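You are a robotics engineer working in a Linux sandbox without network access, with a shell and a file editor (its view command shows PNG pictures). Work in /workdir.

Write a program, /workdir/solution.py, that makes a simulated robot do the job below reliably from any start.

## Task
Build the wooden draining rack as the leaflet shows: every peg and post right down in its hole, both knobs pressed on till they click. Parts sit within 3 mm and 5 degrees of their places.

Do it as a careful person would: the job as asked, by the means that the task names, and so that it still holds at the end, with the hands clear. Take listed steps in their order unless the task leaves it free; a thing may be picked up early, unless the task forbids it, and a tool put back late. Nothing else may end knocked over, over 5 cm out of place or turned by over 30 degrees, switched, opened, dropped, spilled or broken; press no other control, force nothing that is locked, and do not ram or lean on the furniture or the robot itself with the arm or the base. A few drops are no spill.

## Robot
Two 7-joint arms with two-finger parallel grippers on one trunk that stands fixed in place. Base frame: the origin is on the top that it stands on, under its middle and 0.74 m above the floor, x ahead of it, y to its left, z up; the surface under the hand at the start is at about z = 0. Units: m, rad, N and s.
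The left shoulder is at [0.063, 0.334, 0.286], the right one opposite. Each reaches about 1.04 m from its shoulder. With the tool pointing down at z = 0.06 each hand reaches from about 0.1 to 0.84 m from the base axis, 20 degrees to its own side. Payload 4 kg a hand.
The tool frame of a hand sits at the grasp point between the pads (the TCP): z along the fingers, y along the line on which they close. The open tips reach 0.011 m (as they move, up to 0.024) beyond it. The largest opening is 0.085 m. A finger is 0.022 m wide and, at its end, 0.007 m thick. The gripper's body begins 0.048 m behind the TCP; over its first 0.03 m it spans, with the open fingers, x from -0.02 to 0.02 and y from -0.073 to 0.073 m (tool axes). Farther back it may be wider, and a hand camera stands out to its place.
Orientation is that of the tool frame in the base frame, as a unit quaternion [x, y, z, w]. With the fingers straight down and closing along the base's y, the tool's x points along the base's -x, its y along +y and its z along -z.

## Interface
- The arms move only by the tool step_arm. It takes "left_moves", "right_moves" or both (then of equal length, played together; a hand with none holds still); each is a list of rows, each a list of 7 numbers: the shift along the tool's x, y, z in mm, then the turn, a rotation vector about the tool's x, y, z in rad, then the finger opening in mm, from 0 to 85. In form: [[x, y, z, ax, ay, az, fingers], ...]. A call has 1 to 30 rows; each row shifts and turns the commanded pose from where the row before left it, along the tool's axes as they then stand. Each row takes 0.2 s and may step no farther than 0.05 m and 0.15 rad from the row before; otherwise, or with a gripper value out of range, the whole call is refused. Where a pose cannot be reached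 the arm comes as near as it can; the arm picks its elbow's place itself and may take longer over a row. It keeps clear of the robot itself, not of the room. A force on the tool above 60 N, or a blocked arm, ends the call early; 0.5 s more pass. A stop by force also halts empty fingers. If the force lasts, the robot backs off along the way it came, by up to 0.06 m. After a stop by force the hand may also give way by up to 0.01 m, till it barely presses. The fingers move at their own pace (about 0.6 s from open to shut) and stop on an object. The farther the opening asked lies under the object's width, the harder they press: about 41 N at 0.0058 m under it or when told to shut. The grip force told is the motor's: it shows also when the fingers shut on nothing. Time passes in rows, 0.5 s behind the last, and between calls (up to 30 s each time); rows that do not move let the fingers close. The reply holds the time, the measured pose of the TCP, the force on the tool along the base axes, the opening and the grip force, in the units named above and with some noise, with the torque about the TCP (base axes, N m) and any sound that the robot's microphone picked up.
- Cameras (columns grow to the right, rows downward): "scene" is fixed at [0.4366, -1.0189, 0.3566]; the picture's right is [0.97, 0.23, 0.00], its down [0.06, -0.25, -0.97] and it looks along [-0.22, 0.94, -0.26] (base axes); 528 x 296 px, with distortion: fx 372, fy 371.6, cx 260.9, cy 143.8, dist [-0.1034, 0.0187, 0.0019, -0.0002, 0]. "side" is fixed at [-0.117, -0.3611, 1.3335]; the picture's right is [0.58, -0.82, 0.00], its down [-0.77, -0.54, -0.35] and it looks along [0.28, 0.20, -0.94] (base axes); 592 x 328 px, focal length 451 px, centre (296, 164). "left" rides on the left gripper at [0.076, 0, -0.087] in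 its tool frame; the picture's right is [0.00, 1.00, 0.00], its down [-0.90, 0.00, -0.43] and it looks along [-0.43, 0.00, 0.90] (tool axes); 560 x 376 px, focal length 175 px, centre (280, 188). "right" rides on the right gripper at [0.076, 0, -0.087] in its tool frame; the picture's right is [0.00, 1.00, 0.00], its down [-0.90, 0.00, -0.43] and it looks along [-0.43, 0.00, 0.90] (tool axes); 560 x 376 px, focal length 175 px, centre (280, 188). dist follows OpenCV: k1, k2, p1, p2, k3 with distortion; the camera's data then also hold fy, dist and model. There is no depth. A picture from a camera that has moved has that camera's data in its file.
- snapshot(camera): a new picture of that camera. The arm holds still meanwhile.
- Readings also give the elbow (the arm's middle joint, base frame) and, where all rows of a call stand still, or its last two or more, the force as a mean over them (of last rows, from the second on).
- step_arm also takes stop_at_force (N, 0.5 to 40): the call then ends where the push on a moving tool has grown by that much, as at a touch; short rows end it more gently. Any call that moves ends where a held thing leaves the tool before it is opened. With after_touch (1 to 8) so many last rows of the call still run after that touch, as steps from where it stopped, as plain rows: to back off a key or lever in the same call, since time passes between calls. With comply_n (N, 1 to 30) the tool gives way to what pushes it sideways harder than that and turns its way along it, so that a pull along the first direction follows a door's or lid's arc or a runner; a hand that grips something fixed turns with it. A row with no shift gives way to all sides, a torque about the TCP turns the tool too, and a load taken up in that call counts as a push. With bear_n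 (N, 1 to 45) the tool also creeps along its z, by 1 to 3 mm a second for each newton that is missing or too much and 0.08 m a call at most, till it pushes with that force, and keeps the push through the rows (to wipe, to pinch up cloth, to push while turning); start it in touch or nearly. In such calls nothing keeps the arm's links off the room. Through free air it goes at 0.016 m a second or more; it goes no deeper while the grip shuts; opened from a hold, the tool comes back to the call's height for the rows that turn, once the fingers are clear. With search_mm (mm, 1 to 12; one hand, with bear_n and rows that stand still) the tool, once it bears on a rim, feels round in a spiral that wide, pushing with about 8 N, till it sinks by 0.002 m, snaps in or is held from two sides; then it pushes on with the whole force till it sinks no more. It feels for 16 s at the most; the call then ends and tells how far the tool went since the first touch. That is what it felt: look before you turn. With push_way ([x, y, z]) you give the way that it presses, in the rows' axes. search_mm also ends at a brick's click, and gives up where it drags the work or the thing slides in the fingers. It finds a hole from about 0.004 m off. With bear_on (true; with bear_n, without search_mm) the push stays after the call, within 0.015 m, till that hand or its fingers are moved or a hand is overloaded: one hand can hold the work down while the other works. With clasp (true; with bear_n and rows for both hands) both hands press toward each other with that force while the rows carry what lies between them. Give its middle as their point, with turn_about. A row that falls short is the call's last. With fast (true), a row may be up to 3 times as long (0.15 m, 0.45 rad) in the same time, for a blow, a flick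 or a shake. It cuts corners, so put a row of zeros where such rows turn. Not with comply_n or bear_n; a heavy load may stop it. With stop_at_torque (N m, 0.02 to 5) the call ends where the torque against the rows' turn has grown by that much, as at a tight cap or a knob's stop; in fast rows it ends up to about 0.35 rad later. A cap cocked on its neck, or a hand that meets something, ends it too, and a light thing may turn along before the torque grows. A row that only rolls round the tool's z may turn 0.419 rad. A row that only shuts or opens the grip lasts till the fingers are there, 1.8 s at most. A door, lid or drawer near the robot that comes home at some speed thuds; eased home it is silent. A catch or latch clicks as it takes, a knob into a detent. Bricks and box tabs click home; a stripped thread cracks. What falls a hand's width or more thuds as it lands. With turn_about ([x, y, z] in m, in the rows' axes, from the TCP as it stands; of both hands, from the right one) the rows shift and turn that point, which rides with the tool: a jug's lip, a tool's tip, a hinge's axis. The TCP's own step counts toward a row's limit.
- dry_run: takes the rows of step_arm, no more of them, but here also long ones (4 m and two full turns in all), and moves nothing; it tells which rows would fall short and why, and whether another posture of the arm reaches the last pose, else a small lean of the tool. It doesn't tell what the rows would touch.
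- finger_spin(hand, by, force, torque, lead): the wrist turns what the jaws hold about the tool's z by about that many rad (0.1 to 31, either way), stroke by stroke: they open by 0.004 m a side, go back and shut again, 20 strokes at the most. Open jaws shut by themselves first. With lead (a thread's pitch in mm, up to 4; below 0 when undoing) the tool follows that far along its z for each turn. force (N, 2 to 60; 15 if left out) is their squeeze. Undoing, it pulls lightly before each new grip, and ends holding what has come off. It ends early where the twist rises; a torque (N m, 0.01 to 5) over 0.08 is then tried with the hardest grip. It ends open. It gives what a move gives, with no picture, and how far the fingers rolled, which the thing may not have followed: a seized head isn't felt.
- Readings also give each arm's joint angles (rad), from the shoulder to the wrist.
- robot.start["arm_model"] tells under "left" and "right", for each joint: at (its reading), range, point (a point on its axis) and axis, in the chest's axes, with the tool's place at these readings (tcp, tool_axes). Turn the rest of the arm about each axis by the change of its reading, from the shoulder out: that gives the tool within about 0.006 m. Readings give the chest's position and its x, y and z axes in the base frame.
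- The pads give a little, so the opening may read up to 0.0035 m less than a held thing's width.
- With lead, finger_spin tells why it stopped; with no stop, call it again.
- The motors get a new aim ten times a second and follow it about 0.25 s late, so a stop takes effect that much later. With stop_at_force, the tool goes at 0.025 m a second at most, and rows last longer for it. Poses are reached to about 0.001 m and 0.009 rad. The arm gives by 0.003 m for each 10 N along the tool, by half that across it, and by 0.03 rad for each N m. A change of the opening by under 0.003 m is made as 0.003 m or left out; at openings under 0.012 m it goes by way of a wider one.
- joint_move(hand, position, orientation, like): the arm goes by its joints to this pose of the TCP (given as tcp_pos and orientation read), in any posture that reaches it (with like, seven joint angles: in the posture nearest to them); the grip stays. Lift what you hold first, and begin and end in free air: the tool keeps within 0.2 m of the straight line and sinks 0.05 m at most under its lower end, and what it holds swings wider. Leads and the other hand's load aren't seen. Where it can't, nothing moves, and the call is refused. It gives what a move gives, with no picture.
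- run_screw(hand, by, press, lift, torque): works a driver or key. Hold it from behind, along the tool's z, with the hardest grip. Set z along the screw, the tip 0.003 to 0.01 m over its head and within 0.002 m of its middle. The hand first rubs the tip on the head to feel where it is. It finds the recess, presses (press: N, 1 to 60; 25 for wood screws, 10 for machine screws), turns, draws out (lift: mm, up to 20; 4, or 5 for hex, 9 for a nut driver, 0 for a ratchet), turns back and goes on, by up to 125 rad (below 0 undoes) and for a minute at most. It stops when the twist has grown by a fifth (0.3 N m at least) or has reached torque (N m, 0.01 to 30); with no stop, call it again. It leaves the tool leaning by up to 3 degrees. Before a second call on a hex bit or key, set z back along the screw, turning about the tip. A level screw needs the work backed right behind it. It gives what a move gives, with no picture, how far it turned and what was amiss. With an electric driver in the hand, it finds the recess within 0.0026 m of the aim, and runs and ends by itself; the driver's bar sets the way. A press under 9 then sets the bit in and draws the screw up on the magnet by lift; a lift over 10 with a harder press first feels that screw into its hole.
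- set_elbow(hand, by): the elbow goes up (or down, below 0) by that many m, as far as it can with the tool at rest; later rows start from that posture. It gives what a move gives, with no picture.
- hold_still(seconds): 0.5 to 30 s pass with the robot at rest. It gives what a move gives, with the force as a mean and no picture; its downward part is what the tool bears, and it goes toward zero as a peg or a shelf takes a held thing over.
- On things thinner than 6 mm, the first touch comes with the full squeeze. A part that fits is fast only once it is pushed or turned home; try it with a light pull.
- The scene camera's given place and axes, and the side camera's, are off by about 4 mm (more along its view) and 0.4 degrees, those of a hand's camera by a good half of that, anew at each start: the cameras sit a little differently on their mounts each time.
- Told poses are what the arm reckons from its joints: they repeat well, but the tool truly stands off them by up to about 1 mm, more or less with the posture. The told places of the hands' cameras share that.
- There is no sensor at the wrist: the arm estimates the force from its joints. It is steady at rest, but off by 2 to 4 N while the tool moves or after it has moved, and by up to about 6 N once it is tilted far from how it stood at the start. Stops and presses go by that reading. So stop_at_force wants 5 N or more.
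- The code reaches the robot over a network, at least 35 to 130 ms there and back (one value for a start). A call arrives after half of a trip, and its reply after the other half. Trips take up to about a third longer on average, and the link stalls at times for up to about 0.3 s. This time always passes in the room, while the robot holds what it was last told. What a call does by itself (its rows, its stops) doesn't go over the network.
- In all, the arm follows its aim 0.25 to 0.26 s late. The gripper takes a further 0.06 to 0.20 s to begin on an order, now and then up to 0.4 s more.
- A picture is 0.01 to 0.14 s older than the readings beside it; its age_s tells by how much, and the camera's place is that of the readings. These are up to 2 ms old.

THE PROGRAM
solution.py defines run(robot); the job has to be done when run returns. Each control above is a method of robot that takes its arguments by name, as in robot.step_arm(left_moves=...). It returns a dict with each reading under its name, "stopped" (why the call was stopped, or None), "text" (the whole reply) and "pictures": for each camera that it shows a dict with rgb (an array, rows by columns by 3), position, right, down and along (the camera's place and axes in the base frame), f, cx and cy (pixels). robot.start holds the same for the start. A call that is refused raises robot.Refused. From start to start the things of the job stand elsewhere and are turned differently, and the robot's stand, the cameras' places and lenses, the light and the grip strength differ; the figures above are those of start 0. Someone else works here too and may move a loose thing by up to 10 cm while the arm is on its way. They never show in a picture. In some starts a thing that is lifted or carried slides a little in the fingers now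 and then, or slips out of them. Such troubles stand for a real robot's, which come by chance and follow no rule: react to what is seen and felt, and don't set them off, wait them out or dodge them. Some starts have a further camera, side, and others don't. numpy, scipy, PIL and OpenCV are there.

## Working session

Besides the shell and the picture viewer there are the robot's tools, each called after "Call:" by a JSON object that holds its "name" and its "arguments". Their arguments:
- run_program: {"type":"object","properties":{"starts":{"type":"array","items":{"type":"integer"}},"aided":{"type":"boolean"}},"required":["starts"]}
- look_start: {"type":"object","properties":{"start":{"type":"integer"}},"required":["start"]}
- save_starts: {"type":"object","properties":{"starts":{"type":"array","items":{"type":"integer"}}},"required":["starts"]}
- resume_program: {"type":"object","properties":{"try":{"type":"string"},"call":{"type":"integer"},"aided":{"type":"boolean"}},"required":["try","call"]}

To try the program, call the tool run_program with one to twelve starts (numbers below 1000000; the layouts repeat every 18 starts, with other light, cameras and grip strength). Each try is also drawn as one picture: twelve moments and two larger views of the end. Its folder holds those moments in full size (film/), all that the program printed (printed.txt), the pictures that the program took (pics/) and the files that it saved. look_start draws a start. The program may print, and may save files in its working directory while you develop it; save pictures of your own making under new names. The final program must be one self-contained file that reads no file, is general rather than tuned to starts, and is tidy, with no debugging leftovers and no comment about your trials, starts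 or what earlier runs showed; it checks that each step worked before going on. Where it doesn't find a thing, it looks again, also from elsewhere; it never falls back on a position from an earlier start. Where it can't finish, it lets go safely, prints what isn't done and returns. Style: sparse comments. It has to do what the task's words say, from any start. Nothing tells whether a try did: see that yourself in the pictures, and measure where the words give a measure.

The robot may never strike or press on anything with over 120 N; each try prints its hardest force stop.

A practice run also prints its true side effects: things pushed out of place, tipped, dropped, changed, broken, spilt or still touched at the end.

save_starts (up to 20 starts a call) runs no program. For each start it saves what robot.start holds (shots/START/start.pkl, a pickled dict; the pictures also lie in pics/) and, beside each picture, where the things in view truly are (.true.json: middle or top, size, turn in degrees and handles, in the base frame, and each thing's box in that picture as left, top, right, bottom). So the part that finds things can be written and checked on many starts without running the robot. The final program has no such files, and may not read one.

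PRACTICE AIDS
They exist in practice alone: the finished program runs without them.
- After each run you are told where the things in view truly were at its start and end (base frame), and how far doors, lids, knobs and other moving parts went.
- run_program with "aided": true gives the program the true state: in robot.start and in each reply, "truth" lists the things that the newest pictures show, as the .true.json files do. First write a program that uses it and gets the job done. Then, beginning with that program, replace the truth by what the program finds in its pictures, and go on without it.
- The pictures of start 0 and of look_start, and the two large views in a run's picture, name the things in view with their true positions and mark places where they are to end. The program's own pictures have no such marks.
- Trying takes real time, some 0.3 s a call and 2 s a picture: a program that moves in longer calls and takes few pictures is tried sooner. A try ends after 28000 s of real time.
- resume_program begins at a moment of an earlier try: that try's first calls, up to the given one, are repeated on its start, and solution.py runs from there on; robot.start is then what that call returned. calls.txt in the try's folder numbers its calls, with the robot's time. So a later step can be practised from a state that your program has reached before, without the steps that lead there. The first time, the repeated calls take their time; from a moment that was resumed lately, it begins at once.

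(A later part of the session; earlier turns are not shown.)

```bash
cd /workdir; cat src/c_arm.py; ls runs | tail -12
```

```text
# ---------------------------------------------------------------- moving

class Trouble(Exception):
    """A step went wrong in a way that calls for a fresh look: at the parts named, or else at everything."""

    def __init__(self, text, *parts):
        super().__init__(text)
        self.parts = parts


class Shortfall(Trouble):
    """An arm could not follow its path, though nothing was in its way."""


class Lost(Exception):
    """The job cannot be finished."""


class Arm:
    """One arm. A pose is (x, y, z, psi, tilt); psi is not wrapped, so it tells how the wrist is wound."""

    UPPER, FORE, HAND = 0.4208, 0.3143, 0.3095

    def __init__(self, robot, name):
        self.robot, self.name = robot, name
        self.side = 1 if name == 'left' else -1
        self.shoulder = lift(robot.start['arm_model'][name]['point'][0], 0.0) + robot.start['chest position']
        self.mount = np.zeros(6)
        self.load = self.hold = None
        self.opening = 0.085
        self.heard, self.snags = '', []
        self.unwind(robot.start)

    def unwind(self, reply):
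        self.read(reply)
        near = self.bearing(self.pose) - self.side * reply[self.name + '_joint angles'][6]
        self.pose[3] = near + wrap(self.pose[3] - near)

    def read(self, reply, psi=0.0):
        self.tcp = np.array(reply[self.name + '_tcp_pos'], float)
        self.axes = Rotation.from_quat(reply[self.name + '_orientation']).as_matrix()
        self.gap = reply[self.name + '_finger_gap']
        self.elbow_height = reply[self.name + '_elbow'][2]
        self.stopped = reply.get('stopped')
        self.heard += reply['text']
        a = self.axes
        self.pose = np.r_[self.tcp, psi + wrap(np.arctan2(a[0, 1], -a[1, 1]) - psi), np.arctan2(-a[2, 0], -a[2, 2])]
        if self.load:
            self.load.origin, self.load.axes = self.tcp + a @ self.hold[0], a @ self.hold[1]

    def carry(self, part):
        self.load = part
        if part:
            self.hold = self.axes.T @ (part.origin - self.tcp), self.axes.T @ part.axes

    def cargo(self):
        """Points of the held part in the tool frame."""
        return self.load.kind.cloud @ self.hold[1].T + self.hold[0] if self.load else NOTHING

    def look(self):
        picture = self.robot.snapshot(camera=self.name)['pictures'][self.name]
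        return View(picture, self.gap, self.mount)

    def wrist(self, pose):
        return pose[..., :3] - self.HAND * pointing(pose[..., 3], pose[..., 4]) - self.shoulder

    def bearing(self, pose):
        w = self.wrist(pose)
        return np.arctan2(w[..., 1], w[..., 0])

    def elbow(self, pose):
        """Where the elbow is, from the shoulder, when it is up."""
        span = norm(self.wrist(pose))[..., None]
        line = self.wrist(pose) / span
        across = UP - line * line[..., 2:]
        along = (self.UPPER ** 2 - self.FORE ** 2 + span ** 2) / (2 * span)
        return along * line + np.sqrt(np.maximum(self.UPPER ** 2 - along ** 2, 0)) * across / norm(across)[..., None]

    def limbs(self, poses):
        """For each pose, points on the underside of the upper arm and the forearm."""
        elbow, wrist, t = self.elbow(poses)[:, None], self.wrist(poses)[:, None], np.linspace(0, 1, 7)[:, None]
        axis = self.shoulder + np.concatenate([elbow * (0.4 + 0.6 * t), elbow + (wrist - elbow) * t], 1)
        return np.concatenate([axis + offset for offset in box((-0.025, 0.025), (-0.025, 0.025), (-0.05,))], 1)

    def raise_elbow(self):
        if (self.shoulder + self.elbow(self.pose))[2] - self.elbow_height > 0.09:
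            self.unwind(self.robot.set_elbow(hand=self.name, by=0.4))
            note('   elbow', self.name, self.elbow_height)

    def posture(self, pose):
        """With the elbow up: the span from shoulder to wrist, and the wrist's bend, skew and roll."""
        w, tool = self.wrist(pose), pointing(pose[..., 3], pose[..., 4])
        fore = (w - self.elbow(pose)) / self.FORE
        cosine = (fore * tool).sum(-1)
        out = fore - tool * cosine[..., None]
        skew = wrap(np.arctan2(out[..., 1], out[..., 0]) - self.bearing(pose))
        return norm(w), np.arccos(np.clip(cosine, -1, 1)), abs(skew), abs(pose[..., 3] - self.bearing(pose) - skew)

    def strain(self, pose):
        """How near a pose is to the arm's limits, or to where it fell short before: 0 is easy, 100 out of reach."""
        span, bend, skew, roll = self.posture(pose)
        across = (self.shoulder * (1, -1, 0))[:2]
        other = np.minimum(norm(pose[..., :2] - across), norm((self.wrist(pose) + self.shoulder)[..., :2] - across))
        snagged = sum((norm((pose - p)[..., :2]) < 0.03) * (1 + (norm((pose - p)[..., 3:]) < 0.5)) for p in self.snags)
        soft = (3 * step(-span, -0.29, -0.25) + 3 * step(span, 0.64, 0.72) + 3 * step(roll, 2.3, 2.9)
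                + 2 * step(skew, 0.5, 1.5) + 2 * step(-bend, -0.4, -0.1) + 3 * step(bend, 1.6, 2.0)
                + 8 * step(-other, -0.22, -0.1) + 5 * snagged)
        return soft + 100 * ((span < 0.25) | (span > 0.722) | (roll > 2.9) | (bend > 2.0))

    def rows(self, path, opening):
        rows, p, axes = [], self.tcp, self.axes
        for pose in path:
            new = frame(*pose[3:])
            rows.append(np.r_[axes.T @ (pose[:3] - p) * 1000, Rotation.from_matrix(axes.T @ new).as_rotvec(),
                              opening * 1000].tolist())
            p, axes = pose[:3], new
        return rows

    def can(self, path):
        """Asks the robot whether it can follow the path."""
        path = np.array([self.pose, *path])
        index, keep = np.arange(len(path)), [0, len(path) - 1]
        while len(keep) < 31:
            line = np.stack([np.interp(index, keep, c) for c in path[keep].T], 1)
            nearest = abs(path[:, None, 3] - path[keep, 3]) + 9 * (abs(index[:, None] - keep) > 12)
            off = norm((path - line) * (1, 1, 1, 0.1, 0.2)) + 0.02 * (nearest.min(1) > 0.5)
            if off.max() < 0.003:
                break
            keep = sorted(keep + [off.argmax()])
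        try:
            reply = self.robot.dry_run(**{self.name + '_moves': self.rows(path[keep[1:]], self.opening)})
        except self.robot.Refused:
            note('refused')
            return False
        note('   dry', self.name, len(keep), reply['text'][:250])
        return 'fall short' not in reply['text']

    def send(self, rows, psi, **how):
        reply = self.robot.step_arm(**{self.name + '_moves': rows}, **how)
        self.read(reply, psi)
        note_move(self, reply, rows, how)
        if self.load and self.gap < self.load.kind.width - 0.006:
            part, self.load = self.load, None
            self.unwind(self.robot.hold_still(seconds=3))
            raise Trouble('the %s slipped out of the fingers' % part.kind.name, part)
        return reply

    def follow(self, path, opening=None, **how):
        """Goes through the poses, and tells whether it arrived."""
        self.opening = self.opening if opening is None else opening
        path = dense([self.pose, *path])
        for leg in np.array_split(path, -(-len(path) // 30)):
            reply = self.send(self.rows(leg, self.opening), leg[-1, 3], **how)
            if reply['stopped'] or norm(self.tcp - leg[-1, :3]) > 0.008 or abs(self.pose - leg[-1]).max() > 0.04:
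                self.unwind(reply)
                return False
        return True

    def swing(self, pose):
        """Goes to a pose high above the table by the joints, into the posture with the elbow up."""
        bearing = self.bearing(pose)
        like = [-bearing, 0.0, 0.0, 1.55, 0.0, 1.6, self.side * (bearing - pose[3])]
        with contextlib.suppress(self.robot.Refused):
            self.unwind(self.robot.joint_move(hand=self.name, position=pose[:3].tolist(), like=like,
                                              orientation=Rotation.from_matrix(frame(*pose[3:])).as_quat().tolist()))
        note('swing', self.name, self.pose)
        return norm(self.tcp - pose[:3]) < 0.02

    def shift(self, by, pace=0.04, **how):
        """Moves straight without turning, and tells whether something stopped it."""
        aim, n = self.tcp + by, int(norm(by) / pace) + 1
        self.send([[*(self.axes.T @ by * 1000 / n), 0.0, 0.0, 0.0, self.opening * 1000]] * n, self.pose[3], **how)
        if not self.stopped and norm(self.tcp - aim) > 0.012:
            self.snags.append(self.pose)
            raise Shortfall('the %s arm fell short' % self.name)
        return bool(self.stopped)

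    def grip(self, opening):
        self.opening = opening
        self.send([[0.0] * 6 + [opening * 1000]] * 2, self.pose[3])

    def press(self, force, rows=3, **how):
        """Bears straight down."""
        return self.send([[0.0] * 6 + [self.opening * 1000]] * rows, self.pose[3], bear_n=force,
                         push_way=(-self.axes[2]).tolist(), **how)


def dense(path):
    """The poses of a path, after its first, in steps that a row can take."""
    poses = []
    for a, b in zip(path, path[1:]):
        n = max(norm(b[:3] - a[:3]) / 0.04, norm(b[3:] - a[3:]) / 0.135)
        if n > 1e-4 or not poses:
            poses += list(np.linspace(a, b, int(n) + 2)[1:])
    return np.array(poses)


def raised(pose, by):
    return pose + [0, 0, by, 0, 0]


def spread(points, poses):
    """Points given about the TCP at psi = 0, set at each of the poses."""
    xy = turn(points[:, :2], poses[:, 3:4]) + poses[:, None, :2]
    return np.concatenate([xy, points[:, 2:] + poses[:, None, 2:3]], -1)


class Relief:
    """The heights of all that stands in the way, widened by several margins; the widest assumes the worst.

    A roof is a slab that the hand may pass under.
    """

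    MARGINS = {0.002: 30.0, 0.004: 4.0, 0.008: 1.5, 0.014: 0.7, 0.022: 0.3}

    def __init__(self, likely, worst, roof=None):
        self.maps, self.roof = {}, roof
        for margin in self.MARGINS:
            wide = cv2.dilate(likely if margin < 0.02 else worst, FINE.disc(margin))
            self.maps[margin] = np.where(wide > 0, wide + margin, -1.0)

    def hand(self, gap, tilt):
        return (gripper_shell if self.roof else gripper_underside)(round(gap, 3), round(tilt, 2))

    def depths(self, points, *margins):
        """For each margin, how deep the points lie in something."""
        index, beside = FINE.index(points), np.inf
        if self.roof:
            half = np.ptp(self.roof.kind.corners, axis=0) / 2
            beside = (abs((points - self.roof.middle) @ self.roof.axes) - half).max(-1)
        return [np.maximum(self.maps[m][index] - points[..., 2], m - beside) for m in margins]

    def overlap(self, points, margin):
        return self.depths(points, margin)[0].max(-1)

    def crowding(self, points):
        inside = [(depth > 0).sum(-1) for depth in self.depths(points, *self.MARGINS)]
        return sum(w * (n > 0) for w, n in zip(self.MARGINS.values(), inside)) + inside[0] + 0.01 * inside[-1]

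    def route(self, arm, start, goal, opening, load, via):
        """Up, round the shoulder over everything, and down. The load's points are in the tool frame."""
        ends = np.array([start, goal])
        knots = np.c_[norm(arm.wrist(ends)[:, :2]), arm.bearing(ends), ends[:, 3:]]
        if via:
            middle = knots[0] + np.array([[0.15], [0.85]]) * (knots[1] - knots[0])
            middle[:, 0], middle[:, 3] = via, 0
            knots = np.insert(knots, 1, middle, 0)
        counts = norm(np.diff(knots, axis=0) * (33, 33 * knots[:, 0].max(), 7.5, 7.5)).astype(int) + 2
        line = np.vstack([knots[:1]] + [np.linspace(a, b, n)[1:] for a, b, n in zip(knots, knots[1:], counts)])
        back = arm.shoulder + arm.HAND * pointing(line[:, 2], line[:, 3])
        poses = np.c_[back[:, :2] + line[:, :1] * heading(line[:, 1]), np.zeros(len(line)), line[:, 2:]]
        needed, lowest = [], []
        for pose in poses:
            points = np.vstack([gripper_underside(round(opening, 2), round(pose[4], 1)),
                                load @ frame(0.0, pose[4]).T])
            needed.append(self.overlap(spread(points, pose[None]), 0.022)[0])
            lowest.append(points[:, 2].min())
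        levels = np.arange(0, 0.5, 0.01)
        span, bend, _, _ = arm.posture(poses[:, None] + levels[:, None] * np.eye(5)[2])
        ceiling = (levels * ((span < 0.7) & (bend < 1.85))).max(1)
        floor = ((levels + 0.01) * (span < 0.255)).max(1)
        cruise = 0.07 - np.array(lowest) if len(load) else np.maximum(0.2 - np.array(lowest), ends[:, 2].max())
        z = np.max([ndimage.maximum_filter1d(needed, 3), np.minimum(cruise, ceiling), floor], 0)
        z[[0, -1]] = np.maximum(z[[0, -1]], ends[:, 2])
        poses[:, 2] = np.minimum(np.maximum.accumulate(z), np.maximum.accumulate(z[::-1])[::-1])
        return dense([start, *poses, goal])

    def routes(self, arm, start, goal, opening, load):
        """Several ways there, the easiest first."""
        def effort(path):
            strain = arm.strain(path)
            return strain.max() + 0.05 * strain.sum() + 0.1 * len(path) + 100 * (path[:, 2].max() > 0.47)
        paths = [self.route(arm, start, goal, opening, load, via) for via in (None, 0.42, 0.54, 0.32)]
        return sorted(paths, key=effort)
027_start466
028_start468
028_start473
028_start479
029_start488
029_start489
029_start490
029_start491
029_start493
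029_start502
029_start503
029_start509
```

```bash
cd /workdir; grep -h -B5 "TROUBLE.*fell short" runs/029*/log.txt | cut -c1-260 | head -150
```

```text
   lowered 0 [0.284 -1.012 1.004]
      l t267 6 [369.9 145.7 183.0] -1.826 0.148 F2,3,28 e678/8 g23.7 foot [369.6 147.5 152.6] {'bear_n': 30}  (heard: snap)
RESULT knob [2.9 -2.9 -6.4]
      l t269 2 [369.6 146.2 183.4] -1.824 0.144 F1,1,-0 e678/8 g38.1    
      l t270 2 [367.3 147.6 217.4] -1.833 0.152 F1,1,-1 e686/7 g38.1    
TROUBLE the left arm fell short
--
   lowered 0 [0.802 0.945 1.000]
      r t359 6 [343.8 -100.1 183.5] 0.483 0.127 F2,-1,30 e675/3 g22.7 foot [343.3 -101.6 153.4] {'bear_n': 30}  (heard: snap)
RESULT knob [3.7 3.2 -5.6]
      r t361 2 [344.0 -100.2 184.0] 0.483 0.127 F2,-0,-1 e675/3 g37.8    
      r t362 2 [340.9 -101.5 216.1] 0.482 0.144 F1,0,-3 e681/3 g37.8    
TROUBLE the right arm fell short
--
   lowered (0 0) [0.190 -1.767 -0.393]
      l t212 3 [359.0 -199.1 131.3] -1.062 -0.018 F2,4,20 e560/6 g15.7 foot [359.3 -201.0 9.4] {'bear_n': 20}  
RESULT post [2.1 -5.0 -0.6]
      l t214 2 [358.9 -199.0 131.4] -1.062 -0.020 F1,1,1 e560/7 g30.4    
      l t215 3 [357.6 -198.0 205.8] -1.063 -0.002 F1,-1,-1 e577/6 g30.4    
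TROUBLE the left arm fell short
--
   lowered 0 [0.468 -0.669 0.293]
      l t360 6 [354.6 55.4 183.5] -0.558 0.125 F-0,1,28 e609/57 g23.7 foot [353.2 56.5 153.4] {'bear_n': 30}  (heard: snap)
RESULT knob [2.2 -3.0 -5.6]
      l t362 2 [354.8 56.7 183.8] -0.557 0.125 F-0,-0,2 e610/57 g38.1    
      l t363 2 [353.4 56.2 217.9] -0.556 0.144 F-1,-0,-0 e620/52 g38.1    
TROUBLE the left arm fell short
--
   lowered 0 [1.101 0.169 0.318]
      r t453 6 [360.8 -194.7 183.4] 0.416 0.136 F-1,-1,29 e687/0 g23.7 foot [359.6 -196.8 153.0] {'bear_n': 30}  (heard: snap)
RESULT knob [4.2 1.5 -6.0]
      r t455 2 [360.9 -194.9 183.8] 0.415 0.137 F-1,0,1 e687/0 g38.1    
      r t456 2 [358.2 -195.8 218.0] 0.416 0.146 F-1,2,0 e693/-0 g38.1    
TROUBLE the right arm fell short
--
   lowered 0 [0.805 0.852 0.803]
      r t671 6 [271.3 109.7 184.0] -0.553 0.713 F0,0,30 e567/48 g23.2 foot [261.9 114.4 156.3] {'bear_n': 30}  (heard: snap)
RESULT knob [0.512 2.211 -2.673]
      r t673 2 [271.0 109.1 184.1] -0.551 0.711 F1,2,2 e567/48 g37.5    
      r t674 2 [270.0 108.1 216.4] -0.552 0.699 F1,2,-0 e586/42 g37.5    
TROUBLE the right arm fell short
--
   lowered 0 [0.627 -1.653 1.293]
      l t764 6 [314.4 -143.8 183.7] -2.275 0.157 F0,0,28 e606/5 g23.2 foot [316.0 -141.1 153.8] {'bear_n': 30}  (heard: snap)
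RESULT knob [0.4 -3.8 -5.2]
      l t766 2 [313.8 -142.9 183.9] -2.275 0.158 F0,-1,3 e605/6 g38.5    
      l t767 2 [314.4 -140.8 216.3] -2.276 0.161 F1,-1,1 e612/7 g38.5    
TROUBLE the left arm fell short
--
   lowered 0 [0.312 1.407 1.296]
      r t303 6 [251.9 119.2 184.2] 4.069 0.633 F-1,0,30 e668/19 g23.2 foot [257.2 124.9 155.4] {'bear_n': 30}  (heard: snap)
RESULT knob [1.9 4.5 -3.6]
      r t305 2 [251.7 118.9 184.6] 4.071 0.633 F-2,1,0 e668/19 g38.4    
      r t306 2 [252.1 116.0 214.9] 4.071 0.606 F-1,1,-1 e677/18 g38.4    
TROUBLE the right arm fell short
--
   lowered 0 [0.376 0.027 1.196]
      l t403 6 [258.0 -138.4 183.3] -1.171 0.129 F-1,1,28 e616/0 g23.2 foot [256.8 -136.4 152.9] {'bear_n': 30}  (heard: snap)
RESULT knob [1.9 -3.7 -6.1]
      l t404 2 [258.0 -138.1 183.5] -1.170 0.128 F0,0,0 e617/-0 g37.6    
      l t406 2 [256.3 -135.7 214.8] -1.171 0.143 F2,1,-2 e623/-1 g37.6    
TROUBLE the left arm fell short
--
   lowered 0 [0.207 -0.005 0.203]
      r t490 6 [259.5 -87.2 184.0] 1.941 0.710 F-1,-2,28 e640/1 g23.2 foot [262.4 -98.5 156.4] {'bear_n': 30}  
RESULT knob [0.915 0.682 -2.589]
      r t492 2 [259.0 -87.2 184.3] 1.943 0.710 F1,-2,-0 e640/1 g37.5    
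      r t492 2 [258.9 -88.6 218.8] 1.942 0.700 F0,-2,-0 e655/-0 g37.5    
TROUBLE the right arm fell short
--
      r t838 18 [-66.3 -183.8 475.7] 1.106 0.591 F-1,-1,1 e703/4 g30.5    (right hand out of reach, approached as far as the arm can: row 7 (row 7: joint 1, 6 at its end (1 is at the shoulder); short by 0.018 m and 0.035 rad))
   dry right 17 right hand would fall short: row 1, 2, 3, 4, 5, 6 (row 1: joint 1, 6 at its end (1 is at the shoulder); short by 0.031 m and 0.087 rad; another posture of the arm reaches the last pose)
   dry right 14 right hand would fall short: row 1, 2, 3, 4, 5, 6, 7, 8, 9, 10 (row 1: joint 1, 6 at its end (1 is at the shoulder); short by 0.021 m and 0.07 rad; another posture of the arm reaches the last pose)
   dry right 15 right hand would fall short: row 1, 2, 3, 4, 5, 6, 7, 8 (row 1: joint 1, 6 at its end (1 is at the shoulder); short by 0.027 m and 0.035 rad; another posture of the arm reaches the last pose)
   dry right 17 right hand would fall short: row 1, 2, 3, 4, 5, 6, 7, 8, 9, 10, 11, 12, 13 (row 1: joint 1, 6 at its end (1 is at the shoulder); short by 0.027 m and 0.035 rad; another posture of the arm reaches the last pose)
TROUBLE the right arm fell short
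--
   lowered 0 [0.565 1.314 1.193]
      r t288 6 [326.7 168.7 182.9] 2.173 0.140 F-1,-1,27 e571/20 g22.8 foot [328.8 167.1 152.7] {'bear_n': 30}  (heard: snap)
RESULT knob [2.0 3.6 -6.3]
      r t289 2 [326.8 168.3 182.5] 2.173 0.138 F-1,0,1 e571/21 g37.7    
      r t290 2 [325.8 166.4 213.1] 2.174 0.146 F-0,0,-1 e576/23 g37.7    
TROUBLE the right arm fell short
--
   lowered 0 [-0.821 0.641 -0.370]
      r t549 6 [339.0 -100.8 183.4] -1.387 0.715 F-2,1,30 e680/0 g23.3 foot [338.0 -90.1 155.7] {'bear_n': 30}  
RESULT knob [0.962 0.710 -3.296]
      r t551 2 [338.8 -101.1 183.8] -1.386 0.715 F-1,2,1 e681/-0 g37.9    
      r t552 2 [337.8 -100.7 218.5] -1.390 0.696 F-1,0,1 e693/-1 g37.9    
TROUBLE the right arm fell short
--
   lowered 0 [0.129 -1.358 1.297]
      l t405 6 [264.6 -117.1 183.3] -0.652 0.134 F2,2,28 e627/0 g23.5 foot [261.5 -115.7 152.7] {'bear_n': 30}  (heard: snap)
RESULT knob [2.0 -4.0 -6.3]
      l t406 2 [264.6 -116.7 183.6] -0.652 0.134 F0,-0,0 e628/-0 g38.1    
      l t407 2 [263.3 -114.1 215.4] -0.651 0.147 F-0,1,1 e634/1 g38.1    
TROUBLE the left arm fell short
--
      l t563 1 [287.7 -79.7 139.2] 0.438 0.008 F-0,2,1 e626/17 g0.0  {'stop_a': 8}  
      l t565 7 [288.1 -80.1 129.2] 0.438 0.006 F-0,1,0 e622/18 g0.0  {'stop_a': 8} STOP  the force on the tool changed by as much as was a 
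      l t567 6 [289.0 -81.6 129.1] 0.440 0.010 F-2,4,25 e623/16 g0.0  {'bear_n': 25}  
RESULT tamp peg 0.387 True
      l t568 1 [287.3 -80.2 145.7] 0.438 0.008 F1,1,1 e629/16 g0.0    
TROUBLE the left arm fell short
--
      l t857 1 [316.2 -15.7 138.7] -0.935 0.007 F-0,1,1 e653/4 g0.0  {'stop_a': 8}  
      l t858 7 [317.2 -16.5 128.8] -0.935 0.006 F1,0,-1 e649/5 g0.0  {'stop_a': 8} STOP  the force on the tool changed by as much as was a 
      l t860 6 [318.2 -18.8 129.3] -0.935 -0.004 F-1,1,24 e649/5 g0.0  {'bear_n': 25}  
RESULT tamp peg 0.586 True
      l t861 1 [316.4 -16.3 145.6] -0.935 0.005 F-0,2,-1 e655/4 g0.0    
TROUBLE the left arm fell short
--
      r t934 1 [317.3 -15.0 138.5] 0.883 0.008 F1,-1,0 e662/3 g0.0  {'stop_a': 8}  
      r t936 7 [317.8 -14.3 128.8] 0.883 0.008 F-0,-2,0 e659/3 g0.0  {'stop_a': 8} STOP  the force on the tool changed by as much as was a 
      r t938 6 [319.0 -12.6 128.8] 0.883 -0.000 F-0,-3,25 e659/3 g0.0  {'bear_n': 25}  
RESULT tamp peg 0.086 False
      r t938 1 [317.3 -14.2 146.3] 0.883 0.007 F-0,-0,0 e665/2 g0.0    
TROUBLE the right arm fell short
--
      l t1011 1 [316.0 -15.7 138.9] 0.064 -0.006 F-1,3,-1 e658/0 g0.0  {'stop_a': 8}  
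      l t1012 7 [317.0 -16.5 129.1] 0.064 -0.006 F1,1,1 e655/-0 g0.0  {'stop_a': 8} STOP  the force on the tool changed by as much as was a 
      l t1014 6 [317.5 -18.5 129.1] 0.064 -0.012 F-2,3,26 e655/-0 g0.0  {'bear_n': 25}  
RESULT tamp peg 0.389 True
      l t1015 1 [316.2 -16.3 146.2] 0.064 -0.008 F-0,1,-0 e660/1 g0.0    
TROUBLE the left arm fell short
--
      r t1090 1 [317.4 -14.9 138.5] 0.279 -0.001 F-1,-1,0 e665/1 g0.0  {'stop_a': 8}  
      r t1091 7 [317.1 -13.5 128.7] 0.281 -0.004 F0,0,0 e662/1 g0.0  {'stop_a': 8} STOP  the force on the tool changed by as much as was a 
      r t1093 6 [318.8 -12.6 128.5] 0.281 -0.009 F-2,-3,25 e662/0 g0.0  {'bear_n': 25}  
RESULT tamp peg -0.213 False
      r t1094 1 [317.3 -15.2 145.9] 0.281 -0.004 F1,-2,1 e668/0 g0.0    
TROUBLE the right arm fell short
--
      l t1171 1 [315.6 -15.3 138.5] -2.033 -0.001 F0,-0,1 e658/0 g0.0  {'stop_a': 8}  
      l t1173 7 [316.8 -15.9 129.2] -2.033 -0.001 F-0,0,-1 e655/-0 g0.0  {'stop_a': 8} STOP  the force on the tool changed by as much as was a 
      l t1175 6 [317.7 -18.3 129.0] -2.033 -0.007 F-0,2,23 e655/-1 g0.0  {'bear_n': 25}  
RESULT tamp peg 0.289 True
      l t1176 1 [316.3 -15.9 145.3] -2.033 -0.008 F1,0,-2 e660/1 g0.0    
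TROUBLE the left arm fell short
--
      r t1255 1 [316.8 -15.0 139.6] 2.083 0.001 F0,-2,0 e666/0 g0.0  {'stop_a': 8}  
      r t1257 7 [317.2 -14.9 128.8] 2.083 0.001 F-0,-1,-0 e663/-0 g0.0  {'stop_a': 8} STOP  the force on the tool changed by as much as was a 
      r t1259 6 [318.4 -13.0 128.7] 2.083 -0.004 F-2,-3,24 e663/-1 g0.0  {'bear_n': 25}  
RESULT tamp peg -0.014 False
      r t1260 1 [316.7 -15.4 145.9] 2.083 -0.000 F-1,1,0 e669/-1 g0.0    
TROUBLE the right arm fell short
--
      l t1331 1 [315.4 -15.7 139.7] 0.568 -0.004 F-1,2,0 e659/-0 g0.0  {'stop_a': 8}  
      l t1333 7 [316.1 -16.2 129.1] 0.568 -0.004 F-1,1,0 e655/-0 g0.0  {'stop_a': 8} STOP  the force on the tool changed by as much as was a 
      l t1335 6 [317.5 -18.5 128.9] 0.568 -0.004 F-2,2,25 e655/-1 g0.0  {'bear_n': 25}  
```

```bash
cd /workdir; grep -n "shift(" src/*.py; cat src/e_move.py
```

```text
src/c_arm.py:171:    def shift(self, by, pace=0.04, **how):
src/e_move.py:52:        if arm.shift(pose[:3] - arm.tcp, stop_at_force=force):
src/f_tidy.py:89:                if arm.shift(pose[:3] - arm.tcp, 0.01, stop_at_force=8) and norm(arm.tcp - pose[:3]) > 0.004:
src/f_tidy.py:90:                    arm.shift(out[:3] - arm.tcp)
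src/f_tidy.py:93:                arm.shift(0.002 * UP)
src/f_tidy.py:94:                arm.shift(out[:3] + 0.002 * UP - arm.tcp, 0.01, stop_at_force=20)
src/f_tidy.py:123:        arm.shift(-(part.at(part.kind.corners)[:, 2].min() + 0.006) * UP, 0.002, stop_at_force=6)
src/f_tidy.py:126:        arm.shift(max(part.top + 0.04 - arm.tcp[2], 0.02) * UP, 0.015)
src/f_tidy.py:166:                    arm.shift(pose[:3] - arm.tcp, 0.01, stop_at_force=8)
src/f_tidy.py:168:                        arm.shift(stroke, 0.01, stop_at_force=10)
src/f_tidy.py:170:                        arm.shift(pose[:3] + 0.002 * UP - arm.tcp, 0.01, stop_at_force=12)
src/f_tidy.py:171:                    arm.shift(out[:3] - arm.tcp, 0.01, stop_at_force=12)
src/g_job.py:98:        if arm.shift(pick[:3] - arm.tcp, stop_at_force=8):
src/g_job.py:101:        arm.shift(0.025 * UP, 0.01)
src/g_job.py:123:            if arm.shift(miss * (1, 1, abs(miss[2]) > 0.002), stop_at_force=8):
src/g_job.py:146:        return arm.shift((depth - arm.load.origin[2]) * UP, pace, stop_at_force=force)
src/g_job.py:165:        arm.shift((self.hover(part, arm.pose) - arm.pose)[:3])
src/g_job.py:183:        arm.shift(part.at(top) + 0.01 * UP - arm.tcp - arm.axes @ tip, stop_at_force=8)
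src/g_job.py:184:        if arm.shift((part.top - 0.01 - (arm.tcp + arm.axes @ tip)[2]) * UP, 0.003, stop_at_force=8):
src/g_job.py:188:        arm.shift(0.03 * UP)
src/g_job.py:222:            arm.shift((BASE[2] + SIGHT - part.origin[2]) * UP, 0.015)
src/g_job.py:253:            arm.shift((top + HOVER - rail.origin[2]) * UP, 0.01)
src/g_job.py:273:            arm.shift((top + 0.018 - knob.origin[2]) * UP)


# ---------------------------------------------------------------- getting about and looking round

OUTLOOKS = [[(0.30, 0.42, 0.36, 0, 0.15), (0.30, 0.15, 0.36, 0, 0.15),
             (0.30, 0.02, 0.36, -1.57, 0), (0.33, 0.22, 0.36, -2.9, 0)],
            [(0.22, 0.56, 0.36, 1.2, 0), (0.40, 0.30, 0.38, 0, 0), (0.24, 0.10, 0.34, -2.6, 0)]]

SURE = 0.07


class Mover:
    """The two arms at the bench; one works while the other waits at the side."""

    def __init__(self, robot):
        self.arms = [Arm(robot, name) for name in ('right', 'left')]
        self.bench = Bench(self.arms)
        self.active = None

    def held(self):
        return [arm.load for arm in self.arms if arm.load]

    def way(self, arm, goal, opening=0.0, then=()):
        """A path to the goal that the arm can follow and go on from, or None. The other arm makes room."""
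        if self.active not in (None, arm):
            self.park(self.active)
        arm.raise_elbow()
        relief, opening = self.bench.relief(arm.load), max(opening, arm.opening, arm.gap)
        paths = relief.routes(arm, arm.pose, goal, opening, arm.cargo())
        return next((p for p in paths if arm.can(dense([*p, *then]))), None)

    def fly(self, arm, path, opening=None, watch=None, detours=2):
        """Follows the path; comes down gently, and only if the watched part is still in its place."""
        self.active = arm
        aloft = np.argmax(norm((path - path[-1]) * (1, 1, 0, 1, 1)) < 1e-6) + 1
        for leg in np.array_split(path[:aloft], aloft // 20 + 1):
            if not arm.follow(leg, opening):
                if arm.stopped:
                    raise Trouble('the %s arm met something' % arm.name)
                path = self.way(arm, path[-1]) if detours else None
                if path is None:
                    raise Shortfall('the %s arm fell short' % arm.name)
                return self.fly(arm, path, opening, watch, detours - 1)
            arm.raise_elbow()
        if watch:
            self.sight(arm, watch)
        if arm.tcp[2] > path[-1, 2] + 0.003:
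            self.creep(arm, path[-1], 12)

    def creep(self, arm, pose, force=8):
        """Goes straight to the pose's place, which should be free."""
        if arm.shift(pose[:3] - arm.tcp, stop_at_force=force):
            raise Trouble('the %s hand met something' % arm.name)

    def sight(self, arm, part):
        view = arm.look()
        if not self.bench.sight(view, part):
            raise Trouble('the %s is not where it was' % part.kind.name, part)
        return view

    def travel(self, arm, goal, opening=None):
        """Goes to the goal if it can, and tells whether it did."""
        path = self.way(arm, np.array(goal, float), opening or 0.0)
        with contextlib.suppress(Shortfall):
            if path is not None:
                self.fly(arm, path, opening)
                return True
        return False

    def park(self, arm):
        rest = np.r_[arm.shoulder[:2] + (0.12, 0.31 * arm.side), 0.40, 1.2 * arm.side, 0.0]
        self.active = arm
        if not self.travel(arm, rest):
            arm.follow([raised(arm.pose, max(0.38 - arm.tcp[2], 0))])
            if arm.tcp[2] < 0.27 or not arm.swing(rest):
                raise Trouble('the %s arm cannot get out of the way' % arm.name)
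        self.active = None

    def stances(self, arm, relief, opening, offset, tilt, target, psi=None, count=2, cargo=NOTHING, mark=None):
        """The best few hand poses, unlike each other, that put a point of the tool frame at the target.

        The cargo, in the tool frame, needs room too; the mark should be in the camera's view.
        """
        bearing, axes = arm.bearing(np.r_[target, 0, 0]), frame(0.0, tilt)
        psi = bearing + (np.arange(-3.1, 3.11, 0.1) if psi is None else wrap(np.asarray(psi) - bearing))
        poses = np.c_[np.tile(target, (len(psi), 1)), psi, np.full(len(psi), tilt)]
        poses[:, :3] = spread(-(axes @ offset)[None], poses)[:, 0]
        cost = (np.maximum(arm.strain(poses), arm.strain(raised(poses, 0.05))) + 0.1 * abs(psi - bearing)
                + relief.crowding(spread(np.vstack([relief.hand(opening, tilt), cargo @ axes.T]), poses))
                + 30 * (relief.overlap(arm.limbs(poses), 0.014) > 0))
        if mark is not None:
            line = mark + np.linspace(0.15, 1, 18)[:, None] * (spread((axes @ CAMERA)[None], poses) - mark)
            cost += 9 * (relief.overlap(line, 0.004) > 0)
        best = []
        while len(best) < count and cost.min() < 100:
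            k = cost.argmin()
            best.append((cost[k], poses[k]))
            cost[abs(psi - psi[k]) < 0.8] = np.inf
        return best

    def circle(self, arm, point, aside, height):
        """Views of a point from three sides."""
        relief, opening = self.bench.relief(arm.load), None if arm.load else 0.085
        bearing, views = arm.bearing(np.r_[point, 0, 0]), []
        for psi in bearing + np.array([2.0, 0.0, -2.0]) * np.copysign(1, arm.pose[3] - bearing):
            pose = np.r_[point[:2] + aside * heading(psi), height, psi, 0.0]
            pose[0] = max(pose[0], 0.22 if height > 0.2 else 0.1)
            out = arm.wrist(pose)[:2]
            pose[:2] += out / norm(out) * max(0.29 - norm(out), 0)
            hand = np.vstack([relief.hand(0.085, 0.0), arm.cargo() @ frame(0.0).T])
            pose[0] -= max(spread(hand, pose[None])[..., 0].max() + 0.035 - self.bench.wall, 0)
            pose = raised(pose, max(relief.overlap(spread(hand, pose[None]), 0.022)[0], 0))
            if self.travel(arm, pose, opening):
                views.append(arm.look().without(self.held(), 3))
        return views

    def peer(self, point, aside, height):
        """Such views, by the arm that is best placed for them and if need be by the other too."""
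        views = []
        for arm in sorted(self.arms, key=lambda a: a.strain(np.r_[point[:2], height, a.bearing(np.r_[point, 0, 0]), 0])
                          + 4 * (a is not self.active) - 200 * bool(a.load)):
            if len(views) < 3 - bool(self.held()):
                views += self.circle(arm, point, aside, height)
        return views

    def overlook(self, poses):
        """Each arm's views from these places, which are given for the left one."""
        views = {arm: [] for arm in self.arms}
        for arm in sorted(self.arms, key=lambda a: a is not self.active):
            for pose in poses:
                if self.travel(arm, np.multiply(pose, (1, arm.side, 1, arm.side, 1))):
                    views[arm].append(arm.look().without(self.held(), 3))
        return views

    def prepare(self):
        """Finds the parts, and the error of each hand's camera on its mount."""
        bench, views = self.bench, {arm: [] for arm in self.arms}
        for arm in self.arms:
            arm.follow([raised(arm.pose, max(0.38 - arm.tcp[2], 0))], 0.085)
        for arm in sorted(self.arms, key=lambda a: -a.side * a.tcp[1]):
            self.park(arm)
        for poses in OUTLOOKS:
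            views = {arm: views[arm] + more for arm, more in self.overlook(poses).items()}
            every = sum(views.values(), [])
            missed = bench.find_all(every, [])
            if not missed:
                break
        else:
            raise Trouble('cannot find the ' + ' and the '.join(p.kind.name for p in missed))
        bench.map_clutter(every)
        for arm in self.arms[::-1]:
            close = self.circle(arm, bench.base.origin, 0.0, 0.22)
            arm.mount, pose = calibrate(close, bench.base.pose, arm.mount)
            note('cal', arm.name, len(close), arm.mount * 1000, pose)
            bench.base.put(pose)
            views[arm] += close
            for view in views[arm]:
                view.remount(arm.mount)
        bench.find_all(every, [])
        bench.remember(every)
        bench.map_clutter(sum(views.values(), []))

    def seek(self, part, doubted, seats):
        """Finds a part that may have been moved or have fallen: from near its last place, then from elsewhere."""
        bench, known = self.bench, self.bench.others(part, *doubted)
        loose = [p for p in known if p not in (bench.base, bench.holder)]
        if part not in bench.base.riders + bench.holder.riders:
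            part.origin = part.origin - UP * (part.at(part.kind.corners)[:, 2].min())
        last, checked, best = part.middle, [], (0.0, None, [])
        views = self.peer(last, 0.06, 0.27)
        for poses, reach in zip([[], *OUTLOOKS], (0.35, 0.6, 1.0)):
            views += sum(self.overlook(poses).values(), [])
            if part in (bench.base, bench.holder):
                if bench.stayed(views, part) or bench.find(views, part, [p for p in known if p not in part.riders]):
                    return
                continue
            leads, fresh = bench.hunt(views, part.kind, loose, last, reach, seats), []
            for score, pose in sorted(leads, key=lambda lead: -lead[0] / (1 + 3 * norm(lead[1][:3] - last)))[:3]:
                if best[0] < SURE and score > 0.02 and all(norm(pose[:3] - place) > 0.03 for place in checked):
                    checked.append(pose[:3])
                    part.lay(pose)
                    fresh += self.peer(pose[:3], 0.04, part.top + 0.05)
                    near = bench.nearest(views + fresh, pose[:3])[:6]
                    close = [(*lead, near) for lead in bench.hunt(near, part.kind, loose, pose[:3], 0.07, seats)]
                    best = max([best] + close, key=lambda lead: lead[0])
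            if best[0] > SURE:
                break
            views = fresh or views
        score, pose, views = best
        if score < 0.6 * SURE:
            raise Lost('cannot find the %s' % part.kind.name)
        part.lay(orient_knob([v.without(loose) for v in views], pose) if part.kind is KNOB else pose)
```

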